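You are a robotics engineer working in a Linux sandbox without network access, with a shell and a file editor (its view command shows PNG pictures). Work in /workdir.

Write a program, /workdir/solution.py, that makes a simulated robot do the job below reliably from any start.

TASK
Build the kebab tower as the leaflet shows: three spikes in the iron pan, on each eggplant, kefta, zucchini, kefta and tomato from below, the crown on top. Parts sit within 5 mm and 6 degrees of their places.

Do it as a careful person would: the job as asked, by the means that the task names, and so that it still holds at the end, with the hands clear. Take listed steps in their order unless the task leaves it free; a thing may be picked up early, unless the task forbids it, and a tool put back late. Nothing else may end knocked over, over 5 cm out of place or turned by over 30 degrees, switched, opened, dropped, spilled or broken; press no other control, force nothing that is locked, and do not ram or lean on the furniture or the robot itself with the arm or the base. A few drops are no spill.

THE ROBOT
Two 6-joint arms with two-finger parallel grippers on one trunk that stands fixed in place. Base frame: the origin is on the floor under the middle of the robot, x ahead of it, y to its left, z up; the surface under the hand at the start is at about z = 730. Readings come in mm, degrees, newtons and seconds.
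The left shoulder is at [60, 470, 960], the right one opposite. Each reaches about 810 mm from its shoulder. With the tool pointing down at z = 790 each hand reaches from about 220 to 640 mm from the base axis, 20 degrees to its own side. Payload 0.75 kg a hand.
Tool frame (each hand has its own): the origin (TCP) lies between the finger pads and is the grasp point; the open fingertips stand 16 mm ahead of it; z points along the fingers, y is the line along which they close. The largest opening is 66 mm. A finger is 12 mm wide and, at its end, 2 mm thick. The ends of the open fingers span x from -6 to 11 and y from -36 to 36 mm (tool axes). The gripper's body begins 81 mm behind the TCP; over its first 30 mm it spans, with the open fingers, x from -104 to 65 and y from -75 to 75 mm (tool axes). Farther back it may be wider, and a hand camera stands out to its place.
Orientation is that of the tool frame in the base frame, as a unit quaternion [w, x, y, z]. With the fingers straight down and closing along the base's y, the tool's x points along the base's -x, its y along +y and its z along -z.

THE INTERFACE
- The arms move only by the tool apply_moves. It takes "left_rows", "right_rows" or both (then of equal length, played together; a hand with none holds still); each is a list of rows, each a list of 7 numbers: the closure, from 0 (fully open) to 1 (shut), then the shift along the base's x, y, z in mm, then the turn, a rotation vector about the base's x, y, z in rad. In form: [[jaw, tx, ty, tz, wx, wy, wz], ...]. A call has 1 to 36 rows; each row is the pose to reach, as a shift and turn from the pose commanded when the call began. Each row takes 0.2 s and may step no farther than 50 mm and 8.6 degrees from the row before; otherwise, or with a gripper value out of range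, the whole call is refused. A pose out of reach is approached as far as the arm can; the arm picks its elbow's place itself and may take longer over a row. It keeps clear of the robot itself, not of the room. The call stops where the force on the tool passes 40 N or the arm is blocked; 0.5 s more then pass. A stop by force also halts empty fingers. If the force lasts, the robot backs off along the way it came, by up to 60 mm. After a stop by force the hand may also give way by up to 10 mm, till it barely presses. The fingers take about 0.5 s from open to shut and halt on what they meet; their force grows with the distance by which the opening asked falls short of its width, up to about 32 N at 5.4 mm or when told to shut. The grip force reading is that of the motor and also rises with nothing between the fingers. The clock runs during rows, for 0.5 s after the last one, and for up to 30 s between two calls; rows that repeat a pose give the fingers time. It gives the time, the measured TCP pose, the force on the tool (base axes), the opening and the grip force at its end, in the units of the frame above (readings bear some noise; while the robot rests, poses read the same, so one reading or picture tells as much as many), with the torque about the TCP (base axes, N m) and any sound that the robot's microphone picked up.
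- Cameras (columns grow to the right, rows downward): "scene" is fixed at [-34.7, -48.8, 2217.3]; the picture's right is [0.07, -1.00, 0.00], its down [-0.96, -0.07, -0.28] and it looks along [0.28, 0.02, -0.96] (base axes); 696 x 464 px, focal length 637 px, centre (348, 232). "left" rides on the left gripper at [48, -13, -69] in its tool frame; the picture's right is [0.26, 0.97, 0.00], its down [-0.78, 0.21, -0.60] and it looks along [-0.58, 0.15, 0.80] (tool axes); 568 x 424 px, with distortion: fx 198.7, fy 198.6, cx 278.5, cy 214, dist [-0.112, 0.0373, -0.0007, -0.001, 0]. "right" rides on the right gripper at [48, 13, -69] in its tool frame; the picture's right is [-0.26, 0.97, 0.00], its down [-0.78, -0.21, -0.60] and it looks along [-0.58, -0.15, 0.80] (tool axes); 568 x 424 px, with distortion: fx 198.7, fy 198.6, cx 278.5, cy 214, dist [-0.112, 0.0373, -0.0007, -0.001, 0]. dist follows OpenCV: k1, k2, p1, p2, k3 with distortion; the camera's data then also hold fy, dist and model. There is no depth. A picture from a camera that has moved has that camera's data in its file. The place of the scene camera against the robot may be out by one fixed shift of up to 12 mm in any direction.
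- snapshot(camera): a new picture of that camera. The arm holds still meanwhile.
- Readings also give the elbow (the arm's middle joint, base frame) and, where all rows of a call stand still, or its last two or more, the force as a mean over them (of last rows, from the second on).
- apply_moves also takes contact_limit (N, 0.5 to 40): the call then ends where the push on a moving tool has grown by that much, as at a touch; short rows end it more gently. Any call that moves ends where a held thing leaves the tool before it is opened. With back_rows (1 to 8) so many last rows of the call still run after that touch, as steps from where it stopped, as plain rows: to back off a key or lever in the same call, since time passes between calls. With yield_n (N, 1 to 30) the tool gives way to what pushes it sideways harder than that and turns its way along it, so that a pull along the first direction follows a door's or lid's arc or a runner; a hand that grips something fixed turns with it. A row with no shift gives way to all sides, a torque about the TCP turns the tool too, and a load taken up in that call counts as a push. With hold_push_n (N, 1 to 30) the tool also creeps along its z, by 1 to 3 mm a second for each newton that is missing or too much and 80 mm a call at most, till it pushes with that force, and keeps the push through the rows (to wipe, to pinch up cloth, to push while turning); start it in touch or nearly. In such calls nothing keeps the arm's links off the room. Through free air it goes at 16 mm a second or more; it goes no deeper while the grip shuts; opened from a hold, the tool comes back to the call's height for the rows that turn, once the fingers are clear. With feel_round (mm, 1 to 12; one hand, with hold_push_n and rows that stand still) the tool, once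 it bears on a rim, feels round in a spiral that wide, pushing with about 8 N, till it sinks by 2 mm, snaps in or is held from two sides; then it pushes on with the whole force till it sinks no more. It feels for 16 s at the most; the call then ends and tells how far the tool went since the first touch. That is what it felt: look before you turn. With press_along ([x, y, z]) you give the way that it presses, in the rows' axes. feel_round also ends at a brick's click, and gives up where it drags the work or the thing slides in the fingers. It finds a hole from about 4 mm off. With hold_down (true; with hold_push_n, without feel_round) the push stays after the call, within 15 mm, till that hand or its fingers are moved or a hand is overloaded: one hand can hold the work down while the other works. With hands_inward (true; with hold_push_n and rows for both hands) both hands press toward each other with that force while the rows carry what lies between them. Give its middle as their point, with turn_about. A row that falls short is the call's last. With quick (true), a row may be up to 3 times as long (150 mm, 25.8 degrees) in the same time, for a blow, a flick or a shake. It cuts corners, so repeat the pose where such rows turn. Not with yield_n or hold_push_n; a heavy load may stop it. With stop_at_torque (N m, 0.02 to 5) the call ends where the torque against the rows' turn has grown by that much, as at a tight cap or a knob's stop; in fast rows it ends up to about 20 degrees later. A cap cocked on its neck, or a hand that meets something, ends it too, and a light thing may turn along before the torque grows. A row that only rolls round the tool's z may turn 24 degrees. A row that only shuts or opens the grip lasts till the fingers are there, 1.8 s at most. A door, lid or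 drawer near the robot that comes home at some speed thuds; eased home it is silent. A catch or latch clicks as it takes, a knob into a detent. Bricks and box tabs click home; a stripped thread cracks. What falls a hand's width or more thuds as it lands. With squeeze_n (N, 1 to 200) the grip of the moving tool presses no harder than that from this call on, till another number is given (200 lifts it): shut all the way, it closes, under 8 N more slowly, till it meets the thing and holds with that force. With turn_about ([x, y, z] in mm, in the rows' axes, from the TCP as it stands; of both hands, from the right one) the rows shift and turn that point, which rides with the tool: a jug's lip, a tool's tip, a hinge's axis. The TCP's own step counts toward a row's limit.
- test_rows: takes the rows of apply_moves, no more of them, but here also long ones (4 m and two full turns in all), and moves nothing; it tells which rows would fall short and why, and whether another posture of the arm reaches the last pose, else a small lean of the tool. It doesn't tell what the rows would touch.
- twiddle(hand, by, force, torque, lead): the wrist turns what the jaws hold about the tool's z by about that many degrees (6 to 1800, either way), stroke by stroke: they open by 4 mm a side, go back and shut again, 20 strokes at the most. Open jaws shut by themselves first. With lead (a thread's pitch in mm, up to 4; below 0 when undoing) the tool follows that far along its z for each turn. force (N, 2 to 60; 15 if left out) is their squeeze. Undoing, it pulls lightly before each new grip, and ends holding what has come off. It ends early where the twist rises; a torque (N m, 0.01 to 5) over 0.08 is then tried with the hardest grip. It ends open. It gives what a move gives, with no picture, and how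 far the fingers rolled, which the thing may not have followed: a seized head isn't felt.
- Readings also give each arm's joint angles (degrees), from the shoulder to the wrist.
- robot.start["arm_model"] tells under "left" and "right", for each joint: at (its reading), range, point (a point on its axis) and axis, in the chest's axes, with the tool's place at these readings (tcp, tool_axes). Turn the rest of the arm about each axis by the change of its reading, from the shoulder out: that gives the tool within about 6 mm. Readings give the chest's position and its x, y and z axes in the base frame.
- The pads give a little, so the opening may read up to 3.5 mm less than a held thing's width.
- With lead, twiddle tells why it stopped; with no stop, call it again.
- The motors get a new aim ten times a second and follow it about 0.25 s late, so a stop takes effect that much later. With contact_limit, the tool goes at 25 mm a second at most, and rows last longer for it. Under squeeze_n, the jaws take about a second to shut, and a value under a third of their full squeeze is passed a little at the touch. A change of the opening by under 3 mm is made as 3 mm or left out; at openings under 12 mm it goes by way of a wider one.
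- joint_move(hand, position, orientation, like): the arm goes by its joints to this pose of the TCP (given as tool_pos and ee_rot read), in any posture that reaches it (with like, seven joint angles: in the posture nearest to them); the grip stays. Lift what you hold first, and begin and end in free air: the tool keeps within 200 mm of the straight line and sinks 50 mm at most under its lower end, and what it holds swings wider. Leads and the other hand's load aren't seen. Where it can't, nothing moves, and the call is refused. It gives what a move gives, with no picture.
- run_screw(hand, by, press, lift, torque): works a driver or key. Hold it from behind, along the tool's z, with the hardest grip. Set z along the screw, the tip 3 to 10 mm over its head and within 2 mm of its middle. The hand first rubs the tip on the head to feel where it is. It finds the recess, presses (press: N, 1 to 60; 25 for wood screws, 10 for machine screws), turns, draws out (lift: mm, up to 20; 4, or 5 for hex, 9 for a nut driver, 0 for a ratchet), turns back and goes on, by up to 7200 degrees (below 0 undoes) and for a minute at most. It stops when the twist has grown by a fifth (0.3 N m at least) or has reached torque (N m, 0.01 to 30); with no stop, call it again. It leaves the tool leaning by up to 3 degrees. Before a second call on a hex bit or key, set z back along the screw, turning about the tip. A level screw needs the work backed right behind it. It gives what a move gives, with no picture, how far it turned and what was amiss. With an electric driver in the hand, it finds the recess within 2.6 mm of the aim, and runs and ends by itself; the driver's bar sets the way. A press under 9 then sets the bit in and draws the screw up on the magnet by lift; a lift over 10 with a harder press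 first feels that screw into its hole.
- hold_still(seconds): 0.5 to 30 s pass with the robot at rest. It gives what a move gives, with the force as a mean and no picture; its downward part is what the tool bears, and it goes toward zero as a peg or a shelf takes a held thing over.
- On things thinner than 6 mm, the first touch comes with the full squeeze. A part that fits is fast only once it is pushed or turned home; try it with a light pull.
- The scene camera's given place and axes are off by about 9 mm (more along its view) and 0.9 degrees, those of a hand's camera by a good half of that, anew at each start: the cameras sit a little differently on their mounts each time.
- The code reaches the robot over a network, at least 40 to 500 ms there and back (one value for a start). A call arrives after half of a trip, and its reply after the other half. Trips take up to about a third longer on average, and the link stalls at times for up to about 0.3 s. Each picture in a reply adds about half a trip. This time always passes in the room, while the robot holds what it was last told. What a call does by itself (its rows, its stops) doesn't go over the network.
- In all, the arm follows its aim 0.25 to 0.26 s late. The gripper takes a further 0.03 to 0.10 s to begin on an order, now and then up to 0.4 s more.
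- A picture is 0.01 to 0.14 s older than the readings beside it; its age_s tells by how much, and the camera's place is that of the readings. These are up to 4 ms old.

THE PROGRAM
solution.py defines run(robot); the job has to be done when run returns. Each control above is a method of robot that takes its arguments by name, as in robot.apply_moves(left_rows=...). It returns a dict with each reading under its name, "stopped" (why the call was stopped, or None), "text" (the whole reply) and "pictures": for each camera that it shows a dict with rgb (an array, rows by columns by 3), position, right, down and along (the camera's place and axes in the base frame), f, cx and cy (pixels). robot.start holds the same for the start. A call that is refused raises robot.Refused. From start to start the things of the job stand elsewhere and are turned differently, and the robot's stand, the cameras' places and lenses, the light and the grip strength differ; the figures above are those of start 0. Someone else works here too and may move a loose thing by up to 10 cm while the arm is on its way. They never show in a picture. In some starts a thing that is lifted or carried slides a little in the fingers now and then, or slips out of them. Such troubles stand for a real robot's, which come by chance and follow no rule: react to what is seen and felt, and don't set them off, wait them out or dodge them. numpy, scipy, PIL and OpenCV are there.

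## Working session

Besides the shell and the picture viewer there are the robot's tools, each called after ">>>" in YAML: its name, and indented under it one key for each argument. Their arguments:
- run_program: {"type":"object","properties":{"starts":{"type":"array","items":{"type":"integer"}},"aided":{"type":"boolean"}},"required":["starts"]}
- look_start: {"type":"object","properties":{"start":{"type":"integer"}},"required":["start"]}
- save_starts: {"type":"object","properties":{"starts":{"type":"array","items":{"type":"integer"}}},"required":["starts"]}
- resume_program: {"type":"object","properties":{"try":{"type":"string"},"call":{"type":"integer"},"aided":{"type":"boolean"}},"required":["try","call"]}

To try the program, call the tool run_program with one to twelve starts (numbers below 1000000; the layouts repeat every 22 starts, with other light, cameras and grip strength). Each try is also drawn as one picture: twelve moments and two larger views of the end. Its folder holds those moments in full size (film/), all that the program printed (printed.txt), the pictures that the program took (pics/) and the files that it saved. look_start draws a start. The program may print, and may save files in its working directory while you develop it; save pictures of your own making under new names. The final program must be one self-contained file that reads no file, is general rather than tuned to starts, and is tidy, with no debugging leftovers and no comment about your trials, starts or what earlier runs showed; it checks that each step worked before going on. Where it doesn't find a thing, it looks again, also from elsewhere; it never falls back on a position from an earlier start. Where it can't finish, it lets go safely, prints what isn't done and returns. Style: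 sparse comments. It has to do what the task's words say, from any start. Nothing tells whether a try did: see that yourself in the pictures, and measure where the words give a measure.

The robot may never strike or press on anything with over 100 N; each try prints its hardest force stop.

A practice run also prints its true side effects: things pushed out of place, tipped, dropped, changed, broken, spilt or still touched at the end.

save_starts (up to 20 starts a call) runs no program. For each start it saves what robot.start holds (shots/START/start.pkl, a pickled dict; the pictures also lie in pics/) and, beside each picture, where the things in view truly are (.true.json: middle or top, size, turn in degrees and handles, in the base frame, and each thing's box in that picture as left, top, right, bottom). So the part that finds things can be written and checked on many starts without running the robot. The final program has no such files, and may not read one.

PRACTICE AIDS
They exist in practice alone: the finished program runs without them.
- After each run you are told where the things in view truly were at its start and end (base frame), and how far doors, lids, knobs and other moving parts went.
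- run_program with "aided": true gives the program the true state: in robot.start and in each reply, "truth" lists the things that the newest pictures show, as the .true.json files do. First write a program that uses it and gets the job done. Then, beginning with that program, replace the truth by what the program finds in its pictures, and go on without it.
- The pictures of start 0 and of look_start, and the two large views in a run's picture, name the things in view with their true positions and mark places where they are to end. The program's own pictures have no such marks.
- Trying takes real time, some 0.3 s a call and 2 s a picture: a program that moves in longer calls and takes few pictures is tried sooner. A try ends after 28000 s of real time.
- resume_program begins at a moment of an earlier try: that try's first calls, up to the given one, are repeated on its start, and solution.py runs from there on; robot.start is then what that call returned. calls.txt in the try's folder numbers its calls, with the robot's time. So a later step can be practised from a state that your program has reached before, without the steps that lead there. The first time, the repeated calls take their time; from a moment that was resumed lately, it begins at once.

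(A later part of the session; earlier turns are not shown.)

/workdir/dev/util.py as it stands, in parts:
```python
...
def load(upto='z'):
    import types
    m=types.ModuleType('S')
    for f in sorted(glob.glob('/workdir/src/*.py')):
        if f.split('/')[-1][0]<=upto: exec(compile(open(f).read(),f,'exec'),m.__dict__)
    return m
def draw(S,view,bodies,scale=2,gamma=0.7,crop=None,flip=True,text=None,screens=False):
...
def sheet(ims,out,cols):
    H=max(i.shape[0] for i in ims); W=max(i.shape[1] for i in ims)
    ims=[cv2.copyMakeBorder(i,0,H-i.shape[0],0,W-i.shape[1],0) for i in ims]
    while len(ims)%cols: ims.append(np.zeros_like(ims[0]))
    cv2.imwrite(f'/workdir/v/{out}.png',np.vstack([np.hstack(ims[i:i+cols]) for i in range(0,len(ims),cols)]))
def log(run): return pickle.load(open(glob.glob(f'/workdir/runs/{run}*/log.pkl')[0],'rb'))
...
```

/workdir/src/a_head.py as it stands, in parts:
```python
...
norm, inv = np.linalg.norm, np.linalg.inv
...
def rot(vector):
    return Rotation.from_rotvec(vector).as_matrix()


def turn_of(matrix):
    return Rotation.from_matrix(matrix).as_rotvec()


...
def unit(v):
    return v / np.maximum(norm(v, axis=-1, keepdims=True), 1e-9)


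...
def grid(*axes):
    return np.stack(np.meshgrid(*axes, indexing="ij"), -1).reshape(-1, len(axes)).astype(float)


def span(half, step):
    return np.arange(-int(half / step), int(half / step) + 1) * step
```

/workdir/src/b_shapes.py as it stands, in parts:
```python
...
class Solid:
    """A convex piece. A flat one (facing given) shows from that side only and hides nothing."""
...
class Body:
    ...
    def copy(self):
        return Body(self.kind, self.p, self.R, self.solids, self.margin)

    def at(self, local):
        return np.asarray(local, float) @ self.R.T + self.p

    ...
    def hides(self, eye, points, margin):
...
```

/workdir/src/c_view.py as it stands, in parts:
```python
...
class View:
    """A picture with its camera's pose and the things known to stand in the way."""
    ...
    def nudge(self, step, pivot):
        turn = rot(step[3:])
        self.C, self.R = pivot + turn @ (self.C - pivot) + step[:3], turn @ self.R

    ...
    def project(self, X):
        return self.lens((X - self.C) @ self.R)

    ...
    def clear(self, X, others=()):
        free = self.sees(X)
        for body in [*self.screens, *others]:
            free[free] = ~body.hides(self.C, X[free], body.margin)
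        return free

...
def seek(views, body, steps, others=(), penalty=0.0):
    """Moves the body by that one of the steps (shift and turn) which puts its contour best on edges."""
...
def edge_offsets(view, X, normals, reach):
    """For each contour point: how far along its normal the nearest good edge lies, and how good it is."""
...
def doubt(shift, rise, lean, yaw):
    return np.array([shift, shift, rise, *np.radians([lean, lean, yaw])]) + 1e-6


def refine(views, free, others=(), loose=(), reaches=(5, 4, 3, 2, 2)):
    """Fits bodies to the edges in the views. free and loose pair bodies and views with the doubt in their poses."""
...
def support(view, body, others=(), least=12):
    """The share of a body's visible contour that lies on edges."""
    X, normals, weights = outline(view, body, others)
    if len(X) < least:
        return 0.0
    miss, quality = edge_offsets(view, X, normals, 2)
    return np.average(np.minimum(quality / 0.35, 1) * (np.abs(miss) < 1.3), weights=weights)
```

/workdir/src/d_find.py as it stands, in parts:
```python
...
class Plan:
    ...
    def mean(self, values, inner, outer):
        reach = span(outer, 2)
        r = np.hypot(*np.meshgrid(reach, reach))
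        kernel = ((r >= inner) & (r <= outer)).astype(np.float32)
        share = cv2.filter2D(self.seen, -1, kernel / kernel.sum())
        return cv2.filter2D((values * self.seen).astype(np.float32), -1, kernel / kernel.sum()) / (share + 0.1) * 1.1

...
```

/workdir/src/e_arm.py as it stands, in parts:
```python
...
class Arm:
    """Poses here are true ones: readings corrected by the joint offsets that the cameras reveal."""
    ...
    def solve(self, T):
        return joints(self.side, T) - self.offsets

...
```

```bash
cd /workdir && python3 - <<'EOF'
import sys; sys.path.insert(0,'dev')
from util import *
L=log('009_start1'); L=[(t,x) for t,x in L if x['side']=='right']
for i,(t,x) in enumerate(L):
    p=L[max(i-1,0)][1]
    if t in('J2','J3') and i%20>12: continue
    print(t,x['n'],'dq',x['q']-p['q'],'lag',x['q']-x['cmd'],'Jlag',np.array(x['J'])[[0,1,3,4,5,6]]-x['cmd'])
EOF
```

```text
A 1 dq [0. 0. 0. 0. 0. 0.] lag [ 0.02  0.44 -0.08 -0.14  0.54  0.62] Jlag [-0.01  0.44 -0.06 -0.12  0.57  0.47]
J2 1 dq [ 0.04 -0.01  0.37 -0.05 -0.39 -0.02] lag [ 0.06  0.44  0.08 -0.19  0.16  0.6 ] Jlag [-0.01  0.44  0.04 -0.12  0.27  0.47]
J2 1 dq [-0.07  0.03  0.29  0.38 -0.15 -0.8 ] lag [-0.    0.46  0.18  0.19  0.01 -0.2 ] Jlag [-0.01  0.44  0.14  0.18  0.17 -0.13]
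J2 1 dq [ 0.01  0.08  0.02 -0.05  0.18  0.17] lag [ 0.01  0.55 -0.01  0.14  0.19 -0.03] Jlag [-0.01  0.54  0.04  0.18  0.17 -0.13]
J2 1 dq [ 0.03 -0.03  0.33 -0.08 -0.14 -0.01] lag [ 0.04  0.52  0.12  0.06  0.05 -0.04] Jlag [-0.01  0.54  0.04  0.18  0.17 -0.13]
J2 1 dq [-0.04  0.05  0.04  0.17  0.13 -0.11] lag [-0.    0.56 -0.03  0.23  0.17 -0.15] Jlag [-0.01  0.54  0.04  0.18  0.17 -0.13]
J2 1 dq [ 0.02 -0.01  0.36 -0.05 -0.1   0.08] lag [ 0.02  0.55  0.13  0.17  0.08 -0.07] Jlag [-0.01  0.54  0.04  0.18  0.17 -0.13]
J2 1 dq [ 0.    0.04  0.1  -0.08  0.01  0.05] lag [ 0.02  0.59  0.02  0.09  0.09 -0.02] Jlag [-0.01  0.54  0.04  0.18  0.17 -0.13]
J2 1 dq [ 0.   -0.07  0.47  0.   -0.11 -0.05] lag [ 0.03  0.52  0.29  0.1  -0.02 -0.07] Jlag [-0.01  0.54  0.14  0.18  0.17 -0.13]
J2 1 dq [ 0.04  0.07  0.26 -0.14 -0.17  0.15] lag [ 0.07  0.59  0.36 -0.05 -0.2   0.08] Jlag [-0.01  0.64  0.34  0.18 -0.13 -0.13]
J2 1 dq [-0.02 -0.02  0.13  0.02  0.17 -0.01] lag [ 0.05  0.57  0.29 -0.03 -0.03  0.07] Jlag [-0.01  0.64  0.14  0.18  0.17 -0.13]
J2 1 dq [-0.07  0.06 -0.13  0.29  0.37 -0.23] lag [-0.02  0.64  0.35  0.27  0.35 -0.16] Jlag [-0.01  0.64  0.34  0.18  0.37 -0.13]
J2 1 dq [-0.01  0.03 -0.08  0.28 -0.07 -0.14] lag [-0.03  0.67  0.48  0.54  0.28 -0.3 ] Jlag [-0.01  0.64  0.54  0.38  0.27 -0.23]
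J2 1 dq [ 0.01  0.01 -0.17  0.15  0.07 -0.11] lag [ 0.03  0.68  0.98 -0.2   0.03  0.2 ] Jlag [-0.01  0.64  1.04 -0.12 -0.03  0.07]
J3 1 dq [-0.04 -0.05 -0.1   0.24 -0.07 -0.16] lag [-0.01  0.64  0.88 -0.16 -0.04  0.04] Jlag [-0.01  0.64  0.84 -0.22  0.07  0.07]
J3 1 dq [ 0.03 -0.04  0.09 -0.1  -0.14  0.09] lag [ 0.01  0.6   0.97 -0.47 -0.17  0.13] Jlag [-0.01  0.64  0.84 -0.42  0.07  0.07]
J3 1 dq [-0.    0.08 -0.11  0.69 -0.01  0.04] lag [ 0.01  0.67  0.86  0.02 -0.19  0.17] Jlag [-0.01  0.64  0.84  0.08 -0.03  0.07]
J3 1 dq [ 0.    0.02 -0.06  0.    0.03 -0.  ] lag [ 0.01  0.7   0.81 -0.17 -0.15  0.17] Jlag [-0.01  0.64  0.84 -0.12 -0.13  0.07]
J3 1 dq [ 0.    0.03 -0.05  0.    0.02 -0.  ] lag [ 0.02  0.73  0.76 -0.37 -0.14  0.17] Jlag [-0.01  0.74  0.84 -0.32 -0.13  0.07]
J3 1 dq [-0.04 -0.03  0.05  0.34  0.24 -0.08] lag [-0.02  0.69  0.81 -0.23  0.11  0.08] Jlag [-0.01  0.74  0.74 -0.32  0.27  0.07]
J3 1 dq [ 0.    0.02 -0.07  0.01  0.05 -0.01] lag [-0.02  0.71  0.74 -0.42  0.16  0.08] Jlag [-0.01  0.74  0.74 -0.52  0.27  0.07]
J3 1 dq [ 0.01 -0.02  0.05  0.71 -0.07 -0.07] lag [-0.01  0.7   0.79  0.09  0.08  0.01] Jlag [-0.01  0.74  0.74  0.08  0.17 -0.03]
J3 1 dq [ 0.    0.02 -0.06  0.    0.03 -0.  ] lag [-0.    0.72  0.73 -0.11  0.12  0.  ] Jlag [-0.01  0.74  0.74 -0.12  0.17 -0.03]
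J3 1 dq [ 0.03 -0.03  0.05  0.06 -0.08  0.13] lag [ 0.03  0.69  0.79 -0.25  0.04  0.13] Jlag [-0.01  0.74  0.74 -0.12  0.17 -0.03]
J3 1 dq [-0.01  0.01 -0.04  0.01  0.03 -0.02] lag [ 0.02  0.71  0.75 -0.04  0.07  0.11] Jlag [-0.01  0.74  0.64  0.08  0.17 -0.03]
J3 1 dq [ 0.01 -0.04  0.06 -0.22 -0.1   0.1 ] lag [ 0.03  0.67  0.81 -0.06 -0.03  0.21] Jlag [-0.01  0.74  0.64  0.08  0.17 -0.03]
J3 1 dq [ 0.01 -0.   -0.06 -0.3   0.04  0.01] lag [0.01 0.76 0.51 0.15 0.15 0.09] Jlag [-0.01  0.74  0.54  0.18  0.17  0.07]
J4 1 dq [0. 0. 0. 0. 0. 0.] lag [ 0.01  0.76  0.51  0.15 -0.05  0.09] Jlag [-0.01  0.74  0.54  0.18 -0.03  0.07]
J4 1 dq [ 0.03  0.01  0.03 -0.1   0.42  0.22] lag [0.04 0.78 0.54 0.05 0.18 0.31] Jlag [-0.01  0.74  0.54  0.18  0.27  0.07]
J4 1 dq [-0.01 -0.02  0.04  0.05 -0.06 -0.17] lag [ 0.02  0.76  0.58  0.09 -0.08  0.13] Jlag [-0.01  0.74  0.54  0.18  0.07  0.07]
J4 1 dq [-0.03  0.02 -0.06  0.12  0.4  -0.1 ] lag [-0.    0.78  0.53  0.22  0.12  0.04] Jlag [-0.01  0.74  0.54  0.18  0.17  0.07]
J4 1 dq [-0.01  0.01 -0.04  0.01  0.03 -0.02] lag [-0.01  0.79  0.49  0.23 -0.05  0.02] Jlag [-0.01  0.74  0.54  0.18 -0.03  0.07]
J4 1 dq [ 0.01 -0.    0.04 -0.12  0.3   0.06] lag [-0.    0.79  0.52  0.11  0.05  0.08] Jlag [-0.01  0.74  0.54  0.18  0.07  0.07]
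J4 1 dq [-0.01  0.02 -0.03  0.01  0.01 -0.01] lag [-0.01  0.81  0.5   0.11 -0.14  0.07] Jlag [-0.01  0.74  0.54  0.18 -0.13  0.07]
J4 1 dq [-0.01  0.04 -0.08  0.04  0.32 -0.04] lag [-0.02  0.84  0.42  0.15 -0.02  0.04] Jlag [-0.01  0.74  0.54  0.08 -0.13  0.07]
J4 1 dq [ 0.04 -0.09  0.18 -0.17 -0.03  0.13] lag [ 0.02  0.75  0.6  -0.02 -0.25  0.17] Jlag [-0.01  0.84  0.54  0.08 -0.13  0.07]
J4 1 dq [-0.01  0.05 -0.1   0.03  0.3  -0.06] lag [ 0.01  0.8   0.5   0.01 -0.15  0.11] Jlag [-0.01  0.84  0.54  0.08 -0.13  0.07]
J4 1 dq [0. 0. 0. 0. 0. 0.] lag [0.01 0.8  0.5  0.01 0.05 0.11] Jlag [-0.01  0.84  0.54  0.08  0.07  0.07]
J4 1 dq [ 0.02  0.01 -0.08 -0.05  0.25  0.04] lag [ 0.03  0.81  0.42 -0.04  0.5   0.15] Jlag [-0.01  0.84  0.44  0.08  0.57  0.07]
J4 1 dq [-0.01 -0.02 -0.01  0.02 -0.67 -0.02] lag [ 0.01  0.79  0.41 -0.01  0.03  0.13] Jlag [-0.01  0.84  0.34 -0.02  0.07  0.07]
J4 1 dq [ 0.    0.    0.01 -0.   -0.02  0.  ] lag [ 0.01  0.79  0.42 -0.02  0.21  0.14] Jlag [-0.01  0.84  0.34  0.08  0.27  0.07]
J4 1 dq [-0.02  0.03 -0.06  0.09  0.13 -0.08] lag [-0.01  0.82  0.36  0.08  0.54  0.06] Jlag [-0.01  0.84  0.34  0.08  0.57  0.07]
J4 1 dq [ 0.    0.01 -0.04  0.22 -0.59 -0.45] lag [-0.    0.83  0.32  0.3   0.14 -0.4 ] Jlag [-0.01  0.84  0.34  0.38  0.17 -0.33]
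J4 1 dq [-0.02 -0.02  0.05 -0.2  -0.07  0.09] lag [-0.02  0.8   0.37  0.1   0.27 -0.31] Jlag [-0.01  0.84  0.34  0.08  0.37 -0.23]
J4 1 dq [ 0.03  0.    0.02  0.02 -0.03  0.28] lag [ 0.01  0.81  0.39  0.12  0.44 -0.03] Jlag [-0.01  0.84  0.34  0.18  0.57 -0.23]
J4 1 dq [-0.01  0.01 -0.02  0.05 -0.02 -0.18] lag [-0.    0.81  0.37  0.17  0.62 -0.21] Jlag [-0.01  0.84  0.34  0.18  0.77 -0.23]
J4 1 dq [ 0.    0.04 -0.09  0.17 -0.44 -0.07] lag [-0.    0.85  0.28  0.35  0.38 -0.28] Jlag [-0.01  0.84  0.34  0.28  0.37 -0.23]
Z 1 dq [0. 0. 0. 0. 0. 0.] lag [-0.    0.85  0.28  0.34  0.38 -0.28] Jlag [-0.01  0.84  0.34  0.28  0.36 -0.23]
Z 1 dq [ 0.    0.    0.01 -0.   -0.02  0.  ] lag [-0.    0.86  0.29  0.34  0.36 -0.27] Jlag [-0.01  0.84  0.34  0.28  0.36 -0.23]
Z 1 dq [ 0.    0.    0.01 -0.   -0.02  0.  ] lag [-0.    0.86  0.31  0.34  0.34 -0.27] Jlag [-0.01  0.83  0.33  0.28  0.26 -0.23]
Z 1 dq [0. 0. 0. 0. 0. 0.] lag [-0.01  0.86  0.31  0.34  0.34 -0.27] Jlag [-0.01  0.83  0.33  0.28  0.26 -0.23]
Z 1 dq [-0.01 -0.01  0.03  0.   -0.03 -0.01] lag [-0.02  0.85  0.34  0.34  0.32 -0.28] Jlag [-0.01  0.83  0.33  0.28  0.26 -0.23]
Z 1 dq [0. 0. 0. 0. 0. 0.] lag [-0.02  0.85  0.34  0.34  0.31 -0.28] Jlag [-0.01  0.83  0.33  0.28  0.26 -0.23]
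B 1 dq [ 1.31  1.79 -1.52  1.89  0.99  2.52] lag [ 0.04  0.13  1.31 -0.27 -0.45 -0.26] Jlag [ 0.04  0.13  1.23 -0.32 -0.29 -0.33]
B0 4 dq [ 0.01  0.18 -0.31  0.16  0.3   0.28] lag [ 0.06  0.32  1.   -0.11 -0.15  0.03] Jlag [ 0.04  0.23  1.03 -0.02 -0.29 -0.03]
B 1 dq [-1.31 -0.91  1.89 -2.22 -1.58 -2.44] lag [-0.    1.9   0.4   0.17  0.02  0.08] Jlag [-0.01  1.93  0.33  0.18  0.06  0.07]
B0 4 dq [-0.01 -0.03 -0.02  0.01  0.04 -0.02] lag [-0.01  1.88  0.38  0.18  0.06  0.06] Jlag [-0.01  1.83  0.33  0.18  0.06  0.07]
B 1 dq [ 1.25  0.92 -1.83  2.25  1.65  2.25] lag [-0.02  0.29  1.05 -0.07 -0.03 -0.19] Jlag [ 0.04  0.23  1.13 -0.12 -0.09 -0.13]
B0 4 dq [ 0.02  0.    0.01 -0.09 -0.11  0.08] lag [ 0.01  0.3   1.06 -0.16 -0.14 -0.11] Jlag [ 0.04  0.33  1.03 -0.12 -0.09 -0.13]
B 1 dq [-1.41 -0.93  1.9  -1.94 -1.7  -2.55] lag [-0.15  1.87  0.46  0.4  -0.09 -0.16] Jlag [-0.21  1.83  0.43  0.48 -0.04 -0.33]
B0 4 dq [-0.01 -0.03 -0.02  0.01  0.04 -0.02] lag [-0.16  1.84  0.45  0.41 -0.05 -0.19] Jlag [-0.21  1.83  0.53  0.48 -0.04 -0.33]
B 3 dq [ 1.28  0.87 -1.85  1.82  1.65  2.48] lag [-0.13  0.21  1.1  -0.27 -0.14 -0.2 ] Jlag [-0.16  0.23  1.03 -0.22 -0.09 -0.23]
B0 4 dq [ 0.    0.06 -0.17  0.05  0.21  0.08] lag [-0.13  0.27  0.93 -0.22  0.06 -0.12] Jlag [-0.16  0.23  0.93 -0.22  0.01 -0.23]
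B 3 dq [-1.05 -0.68  1.72 -2.03 -1.58 -2.37] lag [0.07 2.08 0.15 0.25 0.23 0.01] Jlag [ 0.09  2.13  0.13  0.28  0.26 -0.03]
B0 4 dq [ 0.02 -0.04 -0.   -0.14  0.1   0.08] lag [0.09 2.04 0.14 0.11 0.33 0.09] Jlag [ 0.09  2.03  0.23  0.28  0.26 -0.03]
B 3 dq [ 0.98  0.71 -1.56  2.27  1.34  1.97] lag [-0.18  0.25  1.08 -0.12 -0.08 -0.44] Jlag [-0.16  0.33  1.03 -0.22  0.01 -0.33]
B0 4 dq [ 0.    0.05 -0.12  0.01  0.07 -0.01] lag [-0.17  0.3   0.96 -0.11 -0.01 -0.45] Jlag [-0.16  0.33  0.93 -0.22  0.01 -0.33]
B 3 dq [-0.99 -0.82  1.8  -2.19 -1.53 -1.89] lag [0.08 1.99 0.26 0.19 0.21 0.16] Jlag [0.09 2.03 0.13 0.08 0.36 0.27]
B0 4 dq [ 0.03 -0.02 -0.   -0.15  0.08  0.1 ] lag [0.11 1.97 0.26 0.04 0.29 0.26] Jlag [0.09 1.93 0.23 0.08 0.26 0.17]
B 10 dq [ 1.05  0.87 -1.91  2.24  1.63  2.26] lag [-0.09  0.34  0.85 -0.21  0.17  0.01] Jlag [-0.16  0.33  0.83 -0.12  0.21 -0.13]
B0 4 dq [-0.03  0.01 -0.02  0.15 -0.05 -0.1 ] lag [-0.12  0.35  0.83 -0.06  0.12 -0.08] Jlag [-0.16  0.33  0.73 -0.02  0.21 -0.13]
B 10 dq [-0.95 -0.79  1.79 -2.38 -1.66 -2.47] lag [ 0.18  2.06  0.12  0.06  0.22 -0.06] Jlag [ 0.19  2.03  0.13  0.08  0.26 -0.03]
B0 4 dq [ 0.01 -0.12  0.19 -0.1  -0.17  0.08] lag [ 0.19  1.94  0.31 -0.04  0.05  0.03] Jlag [ 0.19  1.93  0.23 -0.02  0.26 -0.03]
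B 10 dq [ 0.95  0.67 -1.43  2.08  1.13  2.78] lag [-0.11  0.12  1.38 -0.46 -0.57  0.3 ] Jlag [-0.16  0.13  1.23 -0.22 -0.39 -0.03]
B0 4 dq [-0.06  0.07 -0.12  0.3   0.08 -0.33] lag [-0.17  0.18  1.26 -0.17 -0.49 -0.03] Jlag [-0.16  0.23  1.13 -0.22 -0.39 -0.03]
B 10 dq [-0.96 -0.61  1.42 -1.99 -1.13 -2.48] lag [ 0.12  2.07  0.18  0.34  0.13 -0.01] Jlag [0.09 2.03 0.13 0.38 0.26 0.07]
B0 4 dq [-0.04 -0.03 -0.    0.03  0.03 -0.06] lag [ 0.08  2.04  0.17  0.37  0.16 -0.06] Jlag [ 0.09  2.03  0.23  0.38  0.26 -0.03]
S 6 dq [ 0.04 -0.09  0.06 -0.16  0.09  0.11] lag [-0.07  1.55  0.64 -0.19 -0.03 -0.35] Jlag [-0.11  1.53  0.63 -0.12  0.08 -0.43]
S 6 dq [ 0.31 -0.07 -0.02  0.18  0.09  0.85] lag [ 0.04  1.08  1.02 -0.41 -0.22  0.09] Jlag [ 0.09  1.13  0.93 -0.42 -0.1   0.07]
S 6 dq [ 0.03  0.   -0.52  0.74  0.43 -0.05] lag [-0.13  0.68  0.9  -0.07 -0.07 -0.36] Jlag [-0.11  0.73  0.83 -0.02  0.02 -0.53]
S 6 dq [ 0.31  0.19 -0.58 -0.08  0.49  1.03] lag [-0.03  0.48  0.72 -0.55  0.14  0.27] Jlag [-0.01  0.53  0.63 -0.52  0.24  0.17]
S 6 dq [ 0.12  0.24 -0.2   0.74  0.1   0.14] lag [-0.11  0.32  0.93 -0.22 -0.04  0.01] Jlag [-0.11  0.33  0.93 -0.02  0.06 -0.23]
S 6 dq [ 0.16  0.39 -0.46  0.42  0.38  0.07] lag [-0.15  0.31  0.87 -0.19  0.06 -0.32] Jlag [-0.11  0.33  0.93 -0.12  0.08 -0.33]
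S 6 dq [ 0.11  0.36 -0.24  0.87  0.    0.1 ] lag [-0.24  0.28  1.02  0.27 -0.21 -0.62] Jlag [-0.21  0.33  1.03  0.18 -0.1  -0.63]
S 6 dq [ 0.29  0.48 -0.52 -0.21  0.43  1.1 ] lag [-0.16  0.35  0.9  -0.34 -0.06  0.08] Jlag [-0.11  0.33  0.83 -0.32  0.02 -0.03]
S 6 dq [ 0.21  0.28 -0.22  0.5   0.14  0.46] lag [-0.14  0.24  1.08 -0.23 -0.2   0.15] Jlag [-0.21  0.23  1.13 -0.02 -0.16 -0.13]
S 6 dq [ 0.22  0.47 -0.57  0.43  0.41  0.01] lag [-0.13  0.31  0.91 -0.2  -0.07 -0.24] Jlag [-0.11  0.33  0.93 -0.22 -0.04 -0.23]
S 6 dq [ 0.01  0.03 -0.04 -0.17 -0.02 -0.03] lag [0.08 0.73 0.47 0.03 0.19 0.13] Jlag [ 0.09  0.73  0.53 -0.02  0.24  0.17]
S 6 dq [-0.25  0.03 -0.04  0.04 -0.03 -0.87] lag [ 0.03  1.16  0.04  0.47  0.44 -0.34] Jlag [ 0.09  1.13  0.13  0.38  0.42 -0.33]
S 6 dq [-0.13 -0.01  0.56 -0.74 -0.74  0.15] lag [ 0.11  1.55  0.19  0.12 -0.02  0.21] Jlag [ 0.09  1.53  0.23  0.18 -0.    0.07]
S 6 dq [-0.15 -0.11  0.38 -0.39 -0.18 -0.31] lag [0.15 1.83 0.17 0.13 0.08 0.29] Jlag [0.19 1.83 0.13 0.08 0.18 0.37]
S 6 dq [-0.3  -0.14  0.4  -0.21 -0.2  -0.78] lag [ 0.05  2.1   0.17  0.31  0.16 -0.08] Jlag [-0.01  2.03  0.23  0.38  0.26 -0.23]
S 6 dq [-0.07 -0.34  0.18 -0.6   0.06 -0.05] lag [ 0.19  2.15 -0.05  0.11  0.5   0.27] Jlag [ 0.19  2.13 -0.07  0.08  0.54  0.17]
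S 6 dq [-0.31 -0.64  0.81 -0.41 -0.84 -0.67] lag [ 0.08  1.91  0.37  0.1  -0.06  0.  ] Jlag [ 0.09  1.93  0.33  0.08  0.12 -0.03]
S 6 dq [-0.07 -0.28  0.18 -0.44  0.04 -0.01] lag [0.21 2.03 0.15 0.07 0.26 0.39] Jlag [0.19 2.03 0.13 0.08 0.3  0.27]
S 6 dq [-0.23 -0.26  0.1  -0.45  0.04 -0.78] lag [ 0.18  2.17 -0.16  0.02  0.58  0.02] Jlag [ 0.09  2.13 -0.17  0.18  0.58 -0.13]
S 6 dq [-0.27 -0.15  0.13 -0.28  0.05 -0.14] lag [ 0.11  2.41 -0.43  0.14  0.91  0.28] Jlag [ 0.09  2.33 -0.27  0.28  0.76  0.07]
```

```bash
cd /workdir && python3 - <<'EOF'
import sys; sys.path.insert(0,'dev')
from util import *
S=load(); ims=[]
for run,cam in (('007_start1','left'),('007_start2','right')):
  for t,x in log(run):
    if t=='finger' and x['cam']==cam and x['width']>10: ims.append(draw(S,S.View(x['pic']),[],1,0.6))
  for t,x in log(run):
    if t=='finger' and x['cam']==cam and x['width']<10: ims.append(draw(S,S.View(x['pic']),[],1,0.6))
sheet([ims[i] for i in (0,1,3,4,5,7)],'m1',3)
EOF
```

```text
(no output)
```

View /workdir/v/m1.png

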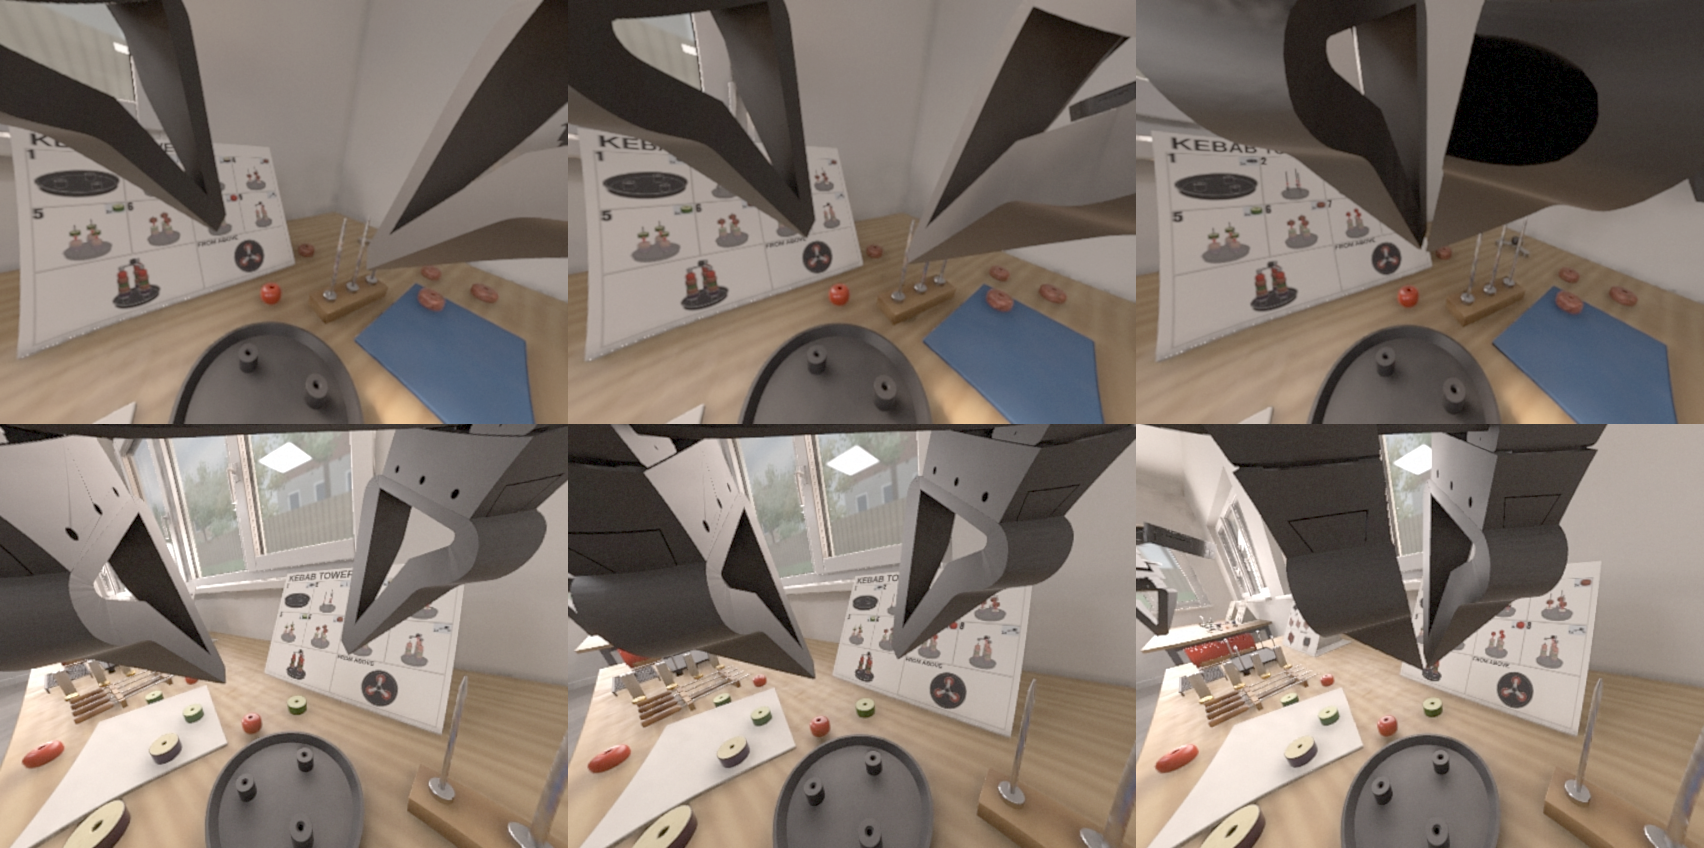

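```bash
cd /workdir && cat >> dev/util.py <<'EOF'
def ticked(rgb,box,scale=4,gamma=0.6,step=20):
    x0,y0,x1,y1=box; im=rgb[::-1,::-1,::-1][y0:y1,x0:x1]; im=(255*(im/255.)**gamma).astype(np.uint8)
    im=cv2.resize(im,None,fx=scale,fy=scale,interpolation=cv2.INTER_CUBIC)
    for x in range(-(-x0//step)*step,x1,step):
        for y in range(-(-y0//step)*step,y1,step): cv2.circle(im,(int((x-x0+.5)*scale),int((y-y0+.5)*scale)),1,(0,0,255),-1)
        cv2.putText(im,str(x),(int((x-x0+.5)*scale)-12,10),0,.4,(0,255,255),1)
    for y in range(-(-y0//step)*step,y1,step): cv2.putText(im,str(y),(0,int((y-y0+.5)*scale)+4),0,.4,(0,255,255),1)
    return im
EOF
python3 - <<'EOF'
import sys; sys.path.insert(0,'dev')
from util import *
P=[x for t,x in log('007_start2') if t=='finger' and x['cam']=='right']
print([x['width'] for x in P])
sheet([ticked(P[i]['pic']['rgb'],(0,0,568,280),3) for i in (0,2)],'m1',1)
EOF
```

```text
[65.9, 44.2, 22.1, 1.9]
```

View /workdir/v/m1.png

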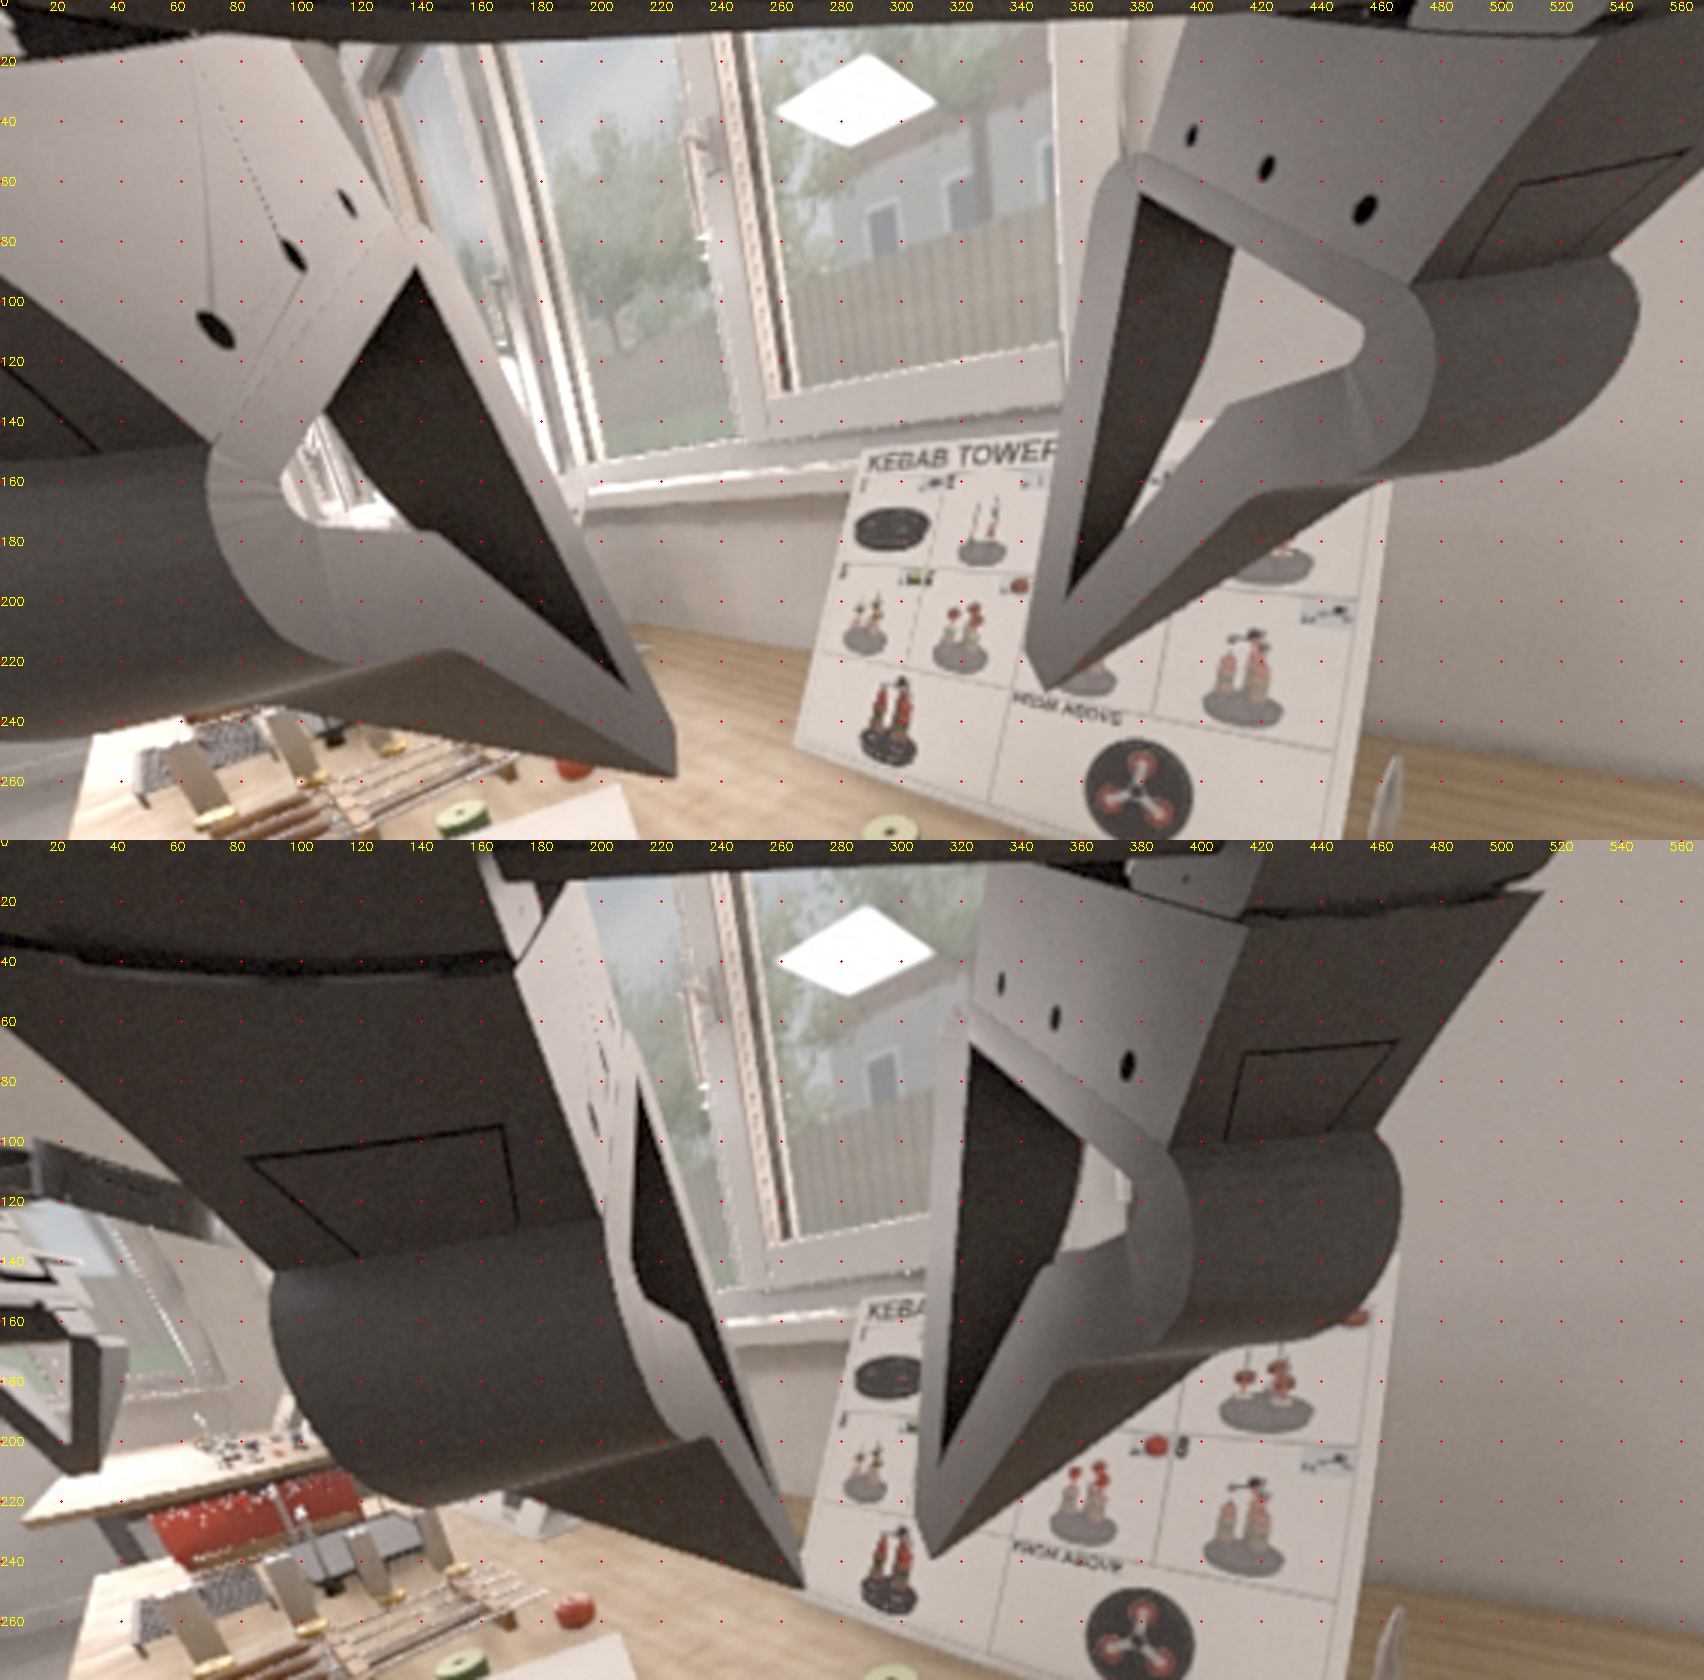

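```bash
cd /workdir && cat > dev/t3.py <<'EOF'
from util import *
from scipy.optimize import least_squares
S=load(); L=log('007_start2'); P=[x for t,x in L if t=='finger' and x['cam']=='right']
class R: start=L[0][1]['start']
arm=S.Arm(R,'right'); M=arm.mount; v=S.View(P[0]['pic']); print(M[:3,3])
A={'tip+':[(676,777),(1047,689),(806,1590),(933,1559)],'tip-':[(675,726),(1026,650),None,(917,1515)],'apex':[(631,690),(1066,600),None,(941,1466)],
'top':[(416,265),(1141,193),(637,1075),(971,1040)],'bend':[(455,650),(1255,494),(708,1438),(1057,1370)],'s1':[(215,330),(1365,210),(594,1120),(1128,1066)],
's2':[(293,255),(1267,167),(602,1055),(1055,1018)],'s3':[(347,203),(1192,135),None,(1001,983)],'junc':[(212,442),(1410,283),(603,1216),(1169,1151)],'ojunc':[None,(1608,256),(273,1272),(1375,1129)],
'base':[None,None,(514,970),(1247,925)],'knee':[(428,235),(1105,170),None,(945,1035)],'bulge':[(290,640),(1375,462),None,(1150,1350)],'hbend':[(435,531),(1224,408),(690,1325),(1052,1262)]}
def px(u,k): return np.array([567-(u[0]/3-.5),423-((u[1]-(840 if k>1 else 0))/3-.5)])
W=[65.9,65.9,22.1,22.1]
def f(x):
    v.R=S.rot(np.radians(x[3:6]))@M[:3,:3]; v.C=M[:3,3]+x[:3]; e=[x[3:6]/.5,x[[0,2]]*5]
    for i,(n,us) in enumerate(A.items()):
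        p=x[6+3*i:9+3*i]
        for k,u in enumerate(us):
            if u: s=(1,-1)[k%2]; e.append(v.project(np.array([p[0],s*(W[k]/2+p[1]),p[2]]))-px(u,k))
    return np.concatenate(e)
r=least_squares(f,np.r_[np.zeros(6),np.tile([0,0,-10.],len(A))],loss='soft_l1'); print(r.x[:6],np.abs(r.fun).round(1))
X=r.x[6:].reshape(-1,3); o=np.array([(X[0,0]+X[1,0])/2,0,(X[0,2]+X[1,2])/2-16]); print('origin',o)
for n,p in zip(A,X-o): print(n,p)
EOF
python3 dev/t3.py
```

```text
[ 47.26  12.81 -70.46]
[ 0.   -1.21 -0.    0.03  0.   -0.6 ] [0.1 0.  1.2 0.  0.  0.4 0.  0.2 0.9 0.1 0.6 0.6 0.1 0.7 0.3 0.  0.  1.1 0.  0.7 0.2 0.  0.1 0.9 0.1 0.3 0.  0.1 0.2 0.1 0.1 0.6 0.6 0.2 0.6 0.6 1.  0.4 0.3 2.9 0.1 0.6 0.1 0.5 0.1 0.4 0.2 0.1 0.1 0.  0.4 0.1 0.  0.
 0.8 0.1 0.2 0.2 0.1 0.  0.1 0.3 0.1 0.3 0.1 0.1 0.9 0.1 0.3 0.5 0.9 0.  0.4 0.  0.2 0.1 0.1 0.  0.1 0.  0.1 0.6 0.2 0.  0.6 0.7 5.  2.7 5.9 0.2 0.9 9.4 6.  0.4 0.2 1.5 1.4 0.9 0.2 3.6 2.2]
origin [-1.34  0.    4.64]
tip+ [ 4.52 -0.06 16.28]
tip- [-4.52 -0.52 15.72]
apex [-2.15  1.62 -1.2 ]
top [-21.97   7.03 -52.98]
bend [ 13.72   5.74 -35.76]
s1 [  6.64   7.77 -59.74]
s2 [ -5.39   7.72 -59.69]
s3 [-17.07   7.55 -59.59]
junc [ 13.73   7.75 -56.86]
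ojunc [ 13.31  26.83 -56.67]
base [ 13.12   7.89 -68.78]
knee [-32.35   8.15 -52.36]
bulge [ 17.94  12.31 -42.81]
hbend [  5.08   5.8  -41.28]
```

```bash
cd /workdir && cat > dev/shapefit.py <<'EOF'
from util import *
def outline_d(S,view,body,D,others,step=2.5):
    out=[np.zeros((0,6+3*D[0].shape[0]))]
    for solid,d in zip(body.solids,D):
        X=body.at(solid.points); d=(d@body.R.T).transpose(1,0,2).reshape(len(X),-1)
        if solid.weight==0 or solid.facing is not None and (body.R@solid.facing)@S.unit(view.C-X[0])<.12: continue
        Y=(X-view.C)@view.R; k=Y[:,2]>5; X,Y,d=X[k],Y[k],d[k]
        if len(X)<3: continue
        hull=cv2.convexHull((Y[:,:2]/Y[:,2:]).astype(np.float32),returnPoints=False)[:,0]
        loop=np.c_[X,d][np.r_[hull,hull[0]]]
        arc=np.r_[0,np.cumsum(S.norm(np.diff(S.unit(loop[:,:3]-view.C),axis=0),axis=1))]*view.f[0]
        m=np.linspace(0,arc[-1],max(8,int(arc[-1]/step)),endpoint=False)
        ip=lambda dd,cols:np.stack([np.interp((m+dd)%arc[-1],arc,c) for c in cols.T],1)
        h=ip(0,loop); t=S.unit(view.project(ip(1,loop[:,:3]))-view.project(ip(-1,loop[:,:3])))
        out.append(np.c_[h[:,:3],t[:,1],-t[:,0],np.full(len(h),solid.weight),h[:,3:]])
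    T=np.vstack(out); T=T[view.clear(T[:,:3],[o for o in others if o is not body])]; T=T[~body.hides(view.C,T[:,:3],-.5)]
    return T[:,:3],T[:,3:5],T[:,5],T[:,6:].reshape(len(T),-1,3) if len(T) else None
def fit_shape(S,make,P,scenes,reaches=(3,3,2,2,2,2),prior=3.0,pixel=False,fixed=()):
    """scenes: (views,bodies,[(mover,doubt)]); make(P,body)->solids. Extra unknowns: pixel shift (2), edge bias (1)."""
    names=[n for n in P if n not in fixed]; n=len(names)+3; P=dict(P); moved=[np.zeros(6*len(s[2])) for s in scenes]; bias=0; shift=np.zeros(2)
    for reach in reaches:
        H=np.diag([prior**-2]*len(names)+[1. if pixel else 1e9]*3); g=np.zeros(n); keep=[]; allm=[]; cache={}
        for (views,bodies,mv),m0 in zip(scenes,moved):
            movers=[m for m,_ in mv]; st=np.concatenate([d for _,d in mv])**-2.; R=[];M=[];W=[]; pivot=np.mean([b.p for b in bodies],0)
            for b in bodies:
                key=getattr(b,'key',b.kind)
                if key not in cache:
                    s0=make(P,b); ds=[make({**P,k:P[k]+1e-3},b) for k in names]
                    cache[key]=s0,[np.array([(s[i].points-s0[i].points)*1e3 for s in ds]) for i in range(len(s0))]
                b.solids,b.D=cache[key]
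            for v in views:
                for b in bodies:
                    if hasattr(v,'only') and b not in v.only: continue
                    X,N,w,D=outline_d(S,v,b,b.D,bodies)
                    if len(X)<5: continue
                    uv=v.project(X); G=np.stack([((v.project(X+.1*e)-uv)*N).sum(1)*10 for e in np.eye(3)],1)
                    J=np.zeros((len(X),n+len(m0))); J[:,:n-3]=np.einsum('ik,ipk->ip',G,D); J[:,n-3:n-1]=N; J[:,n-1]=1
                    for mover,ab,sg in ((b,b.p,1),(v,pivot,-1)):
                        if mover in movers: k=n+6*movers.index(mover); J[:,k:k+6]=sg*np.c_[G,np.cross(X-ab,G)]
                    miss,q=S.edge_offsets(v,X,N,reach); R.append(J);M.append(miss-bias);W.append(w*q)
            J,M,W=np.vstack(R),np.concatenate(M),np.concatenate(W); w=W/(1+(M/(reach/2))**2)**2; allm.append(np.c_[M,W])
            A=J.T@(J*w[:,None]); c=J.T@(w*M); A[n:,n:]+=np.diag(st); c[n:]-=st*m0
            Ai=np.linalg.inv(A[n:,n:]); H=H+A[:n,:n]-A[:n,n:]@Ai@A[n:,:n]; g+=c[:n]-A[:n,n:]@Ai@c[n:]; keep.append((Ai,A[n:,:n],c[n:],movers,pivot))
        d=np.linalg.solve(H,g)
        for k,x in zip(names,d): P[k]+=x
        bias+=d[-1]; shift+=d[-3:-1]
        for (Ai,B,c,movers,pivot),m0,sc in zip(keep,moved,scenes):
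            s=Ai@(c-B@d); m0+=s
            for mover,part in zip(movers,s.reshape(-1,6)): mover.nudge(part) if isinstance(mover,S.Body) else mover.nudge(part,pivot)
            for v in sc[0]: v.c=v.c+d[-3:-1]
        a=np.vstack(allm); print('reach',reach,'mean|miss|',np.average(abs(a[:,0]),weights=a[:,1]).round(3),'bias',round(bias,3),'shift',shift)
    sd=np.sqrt(np.diag(np.linalg.inv(H)))
    print(', '.join('%s=%.2f(%.2f)'%(k,P[k],s) for k,s in zip(names,sd)))
    for sc in scenes:
        for b in sc[1]: b.solids=make(P,b)
    return P
EOF
cat > dev/t4.py <<'EOF'
from shapefit import *
S=load()
def fingers(P,b):
    out=[]
    for s in (1,-1):
        def so(pts,**k):
            pts=np.array(pts,float); pts[:,1]=s*(pts[:,1]+b.w/2); return S.Solid(pts,**k)
        out.append(so([(10,P['y0'],16),(P['xt'],P['y0'],P['zt']),(10,P['y0']+1,16),(P['xt'],P['y0']+1,P['zt']),(P['xb'],5.7,-36),(P['xb'],P['yo'],-36),(P['xk'],7.4,-52),(P['xk'],24,-52),(17,7.4,-52)]))
        a=np.linspace(0,2*np.pi,12,endpoint=False)
        out.append(so([(14+9*np.cos(t),y,-49+9*np.sin(t)) for t in a for y in (7,27)],weight=0))
        out.append(so(S.grid([-22,19],[7,27],[-48,-70]),weight=0))
    return out
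P=dict(y0=0,xt=1,zt=16,xb=19.2,yo=19,xk=-24)
scenes=[]
for run in ('007_start0','007_start1','007_start2','007_start4'):
    L=log(run)
    class R: start=L[0][1]['start']
    for side in ('left','right'):
        M=S.Arm(R,side).mount; pics=[x['pic'] for t,x in L if t=='cal' and x['cam']==side]
        v=S.View({**pics[0],'rgb':np.mean([p['rgb'] for p in pics],0).astype(np.uint8)}); v.C,v.R=M[:3,3].copy(),M[:3,:3].copy()
        b=S.Body('fingers',[0,0,0],solids=[]); b.w=65.9; b.solids=fingers(P,b); t=time.time()
        sc=S.seek([v],b,S.grid(S.span(18,1.5),S.span(12,1),S.span(18,2),[0],[0],[0]))
        p0=b.p.copy(); S.refine([v],[(b,S.doubt(5,5,.5,.5))]); print(run,side,sc.round(2),p0,b.p,np.degrees(S.turn_of(b.R)),S.support(v,b).round(2),round(time.time()-t,1))
        scenes.append(([v],[b],[(b,S.doubt(5,5,.3,.3))]))
P=fit_shape(S,fingers,P,scenes,reaches=(8,6,4,3,2,2,2),fixed=('xb',))
for v,b,_ in scenes: print(b[0].p,np.degrees(S.turn_of(b[0].R)),S.support(v[0],b[0]).round(2))
sheet([draw(S,v[0],b,1,.7) for v,b,_ in scenes],'m1',3)
EOF
python3 dev/t4.py
```

```text
007_start0 left 0.59 [-1.5 -1.   4. ] [-1.55 -0.96  4.66] [ 0.04  0.6  -0.08] 0.59 0.4
007_start0 right 0.61 [-3.  4. -2.] [-2.61  4.13 -3.41] [-0.42  0.74  0.19] 0.65 0.3
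007_start1 left 0.55 [  6.  -5. -12.] [  6.32  -4.93 -13.38] [ 0.03  0.63 -0.11] 0.64 0.2
007_start1 right 0.61 [-1.5  0.   4. ] [-0.84 -0.27  3.42] [0.13 0.55 0.07] 0.65 0.2
007_start2 left 0.59 [0. 0. 8.] [-0.26  0.02 10.07] [ 0.37  0.38 -0.18] 0.66 0.2
007_start2 right 0.63 [-7.5  0.  12. ] [-7.97  0.19 12.22] [-0.29  0.5   0.2 ] 0.69 0.2
007_start4 left 0.64 [-1.5 -5.  10. ] [-1.15 -5.02  8.26] [ 0.23  0.82 -0.02] 0.69 0.3
007_start4 right 0.66 [0. 0. 2.] [-0.35  0.3   2.32] [-0.31  0.58  0.15] 0.68 0.3
reach 8 mean|miss| 1.169 bias -0.0 shift [0. 0.]
reach 6 mean|miss| 0.602 bias -0.0 shift [0. 0.]
reach 4 mean|miss| 0.297 bias -0.0 shift [0. 0.]
reach 3 mean|miss| 0.234 bias -0.0 shift [0. 0.]
reach 2 mean|miss| 0.21 bias -0.0 shift [0. 0.]
reach 2 mean|miss| 0.211 bias -0.0 shift [0. 0.]
reach 2 mean|miss| 0.2 bias -0.0 shift [0. 0.]
y0=0.76(0.21), xt=1.52(0.24), zt=7.94(0.82), yo=28.19(0.32), xk=-21.42(0.21)
[-4.38 -1.45  6.71] [-0.16  0.45 -1.32] 0.86
[-5.25  4.25 -1.33] [-0.3   0.63  0.6 ] 0.91
[ 3.97 -5.36 -8.84] [-0.31  0.08 -1.19] 0.88
[-3.33 -0.32  6.4 ] [0.34 0.46 0.31] 0.9
[-2.78  0.05 13.27] [ 0.45  0.   -0.2 ] 0.92
[-10.55   0.3   14.52] [-0.23  0.67  0.6 ] 0.92
[-3.46 -4.75 11.57] [0.39 0.65 0.55] 0.92
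[-2.95  0.34  5.2 ] [-0.25  0.28  0.42] 0.9
```

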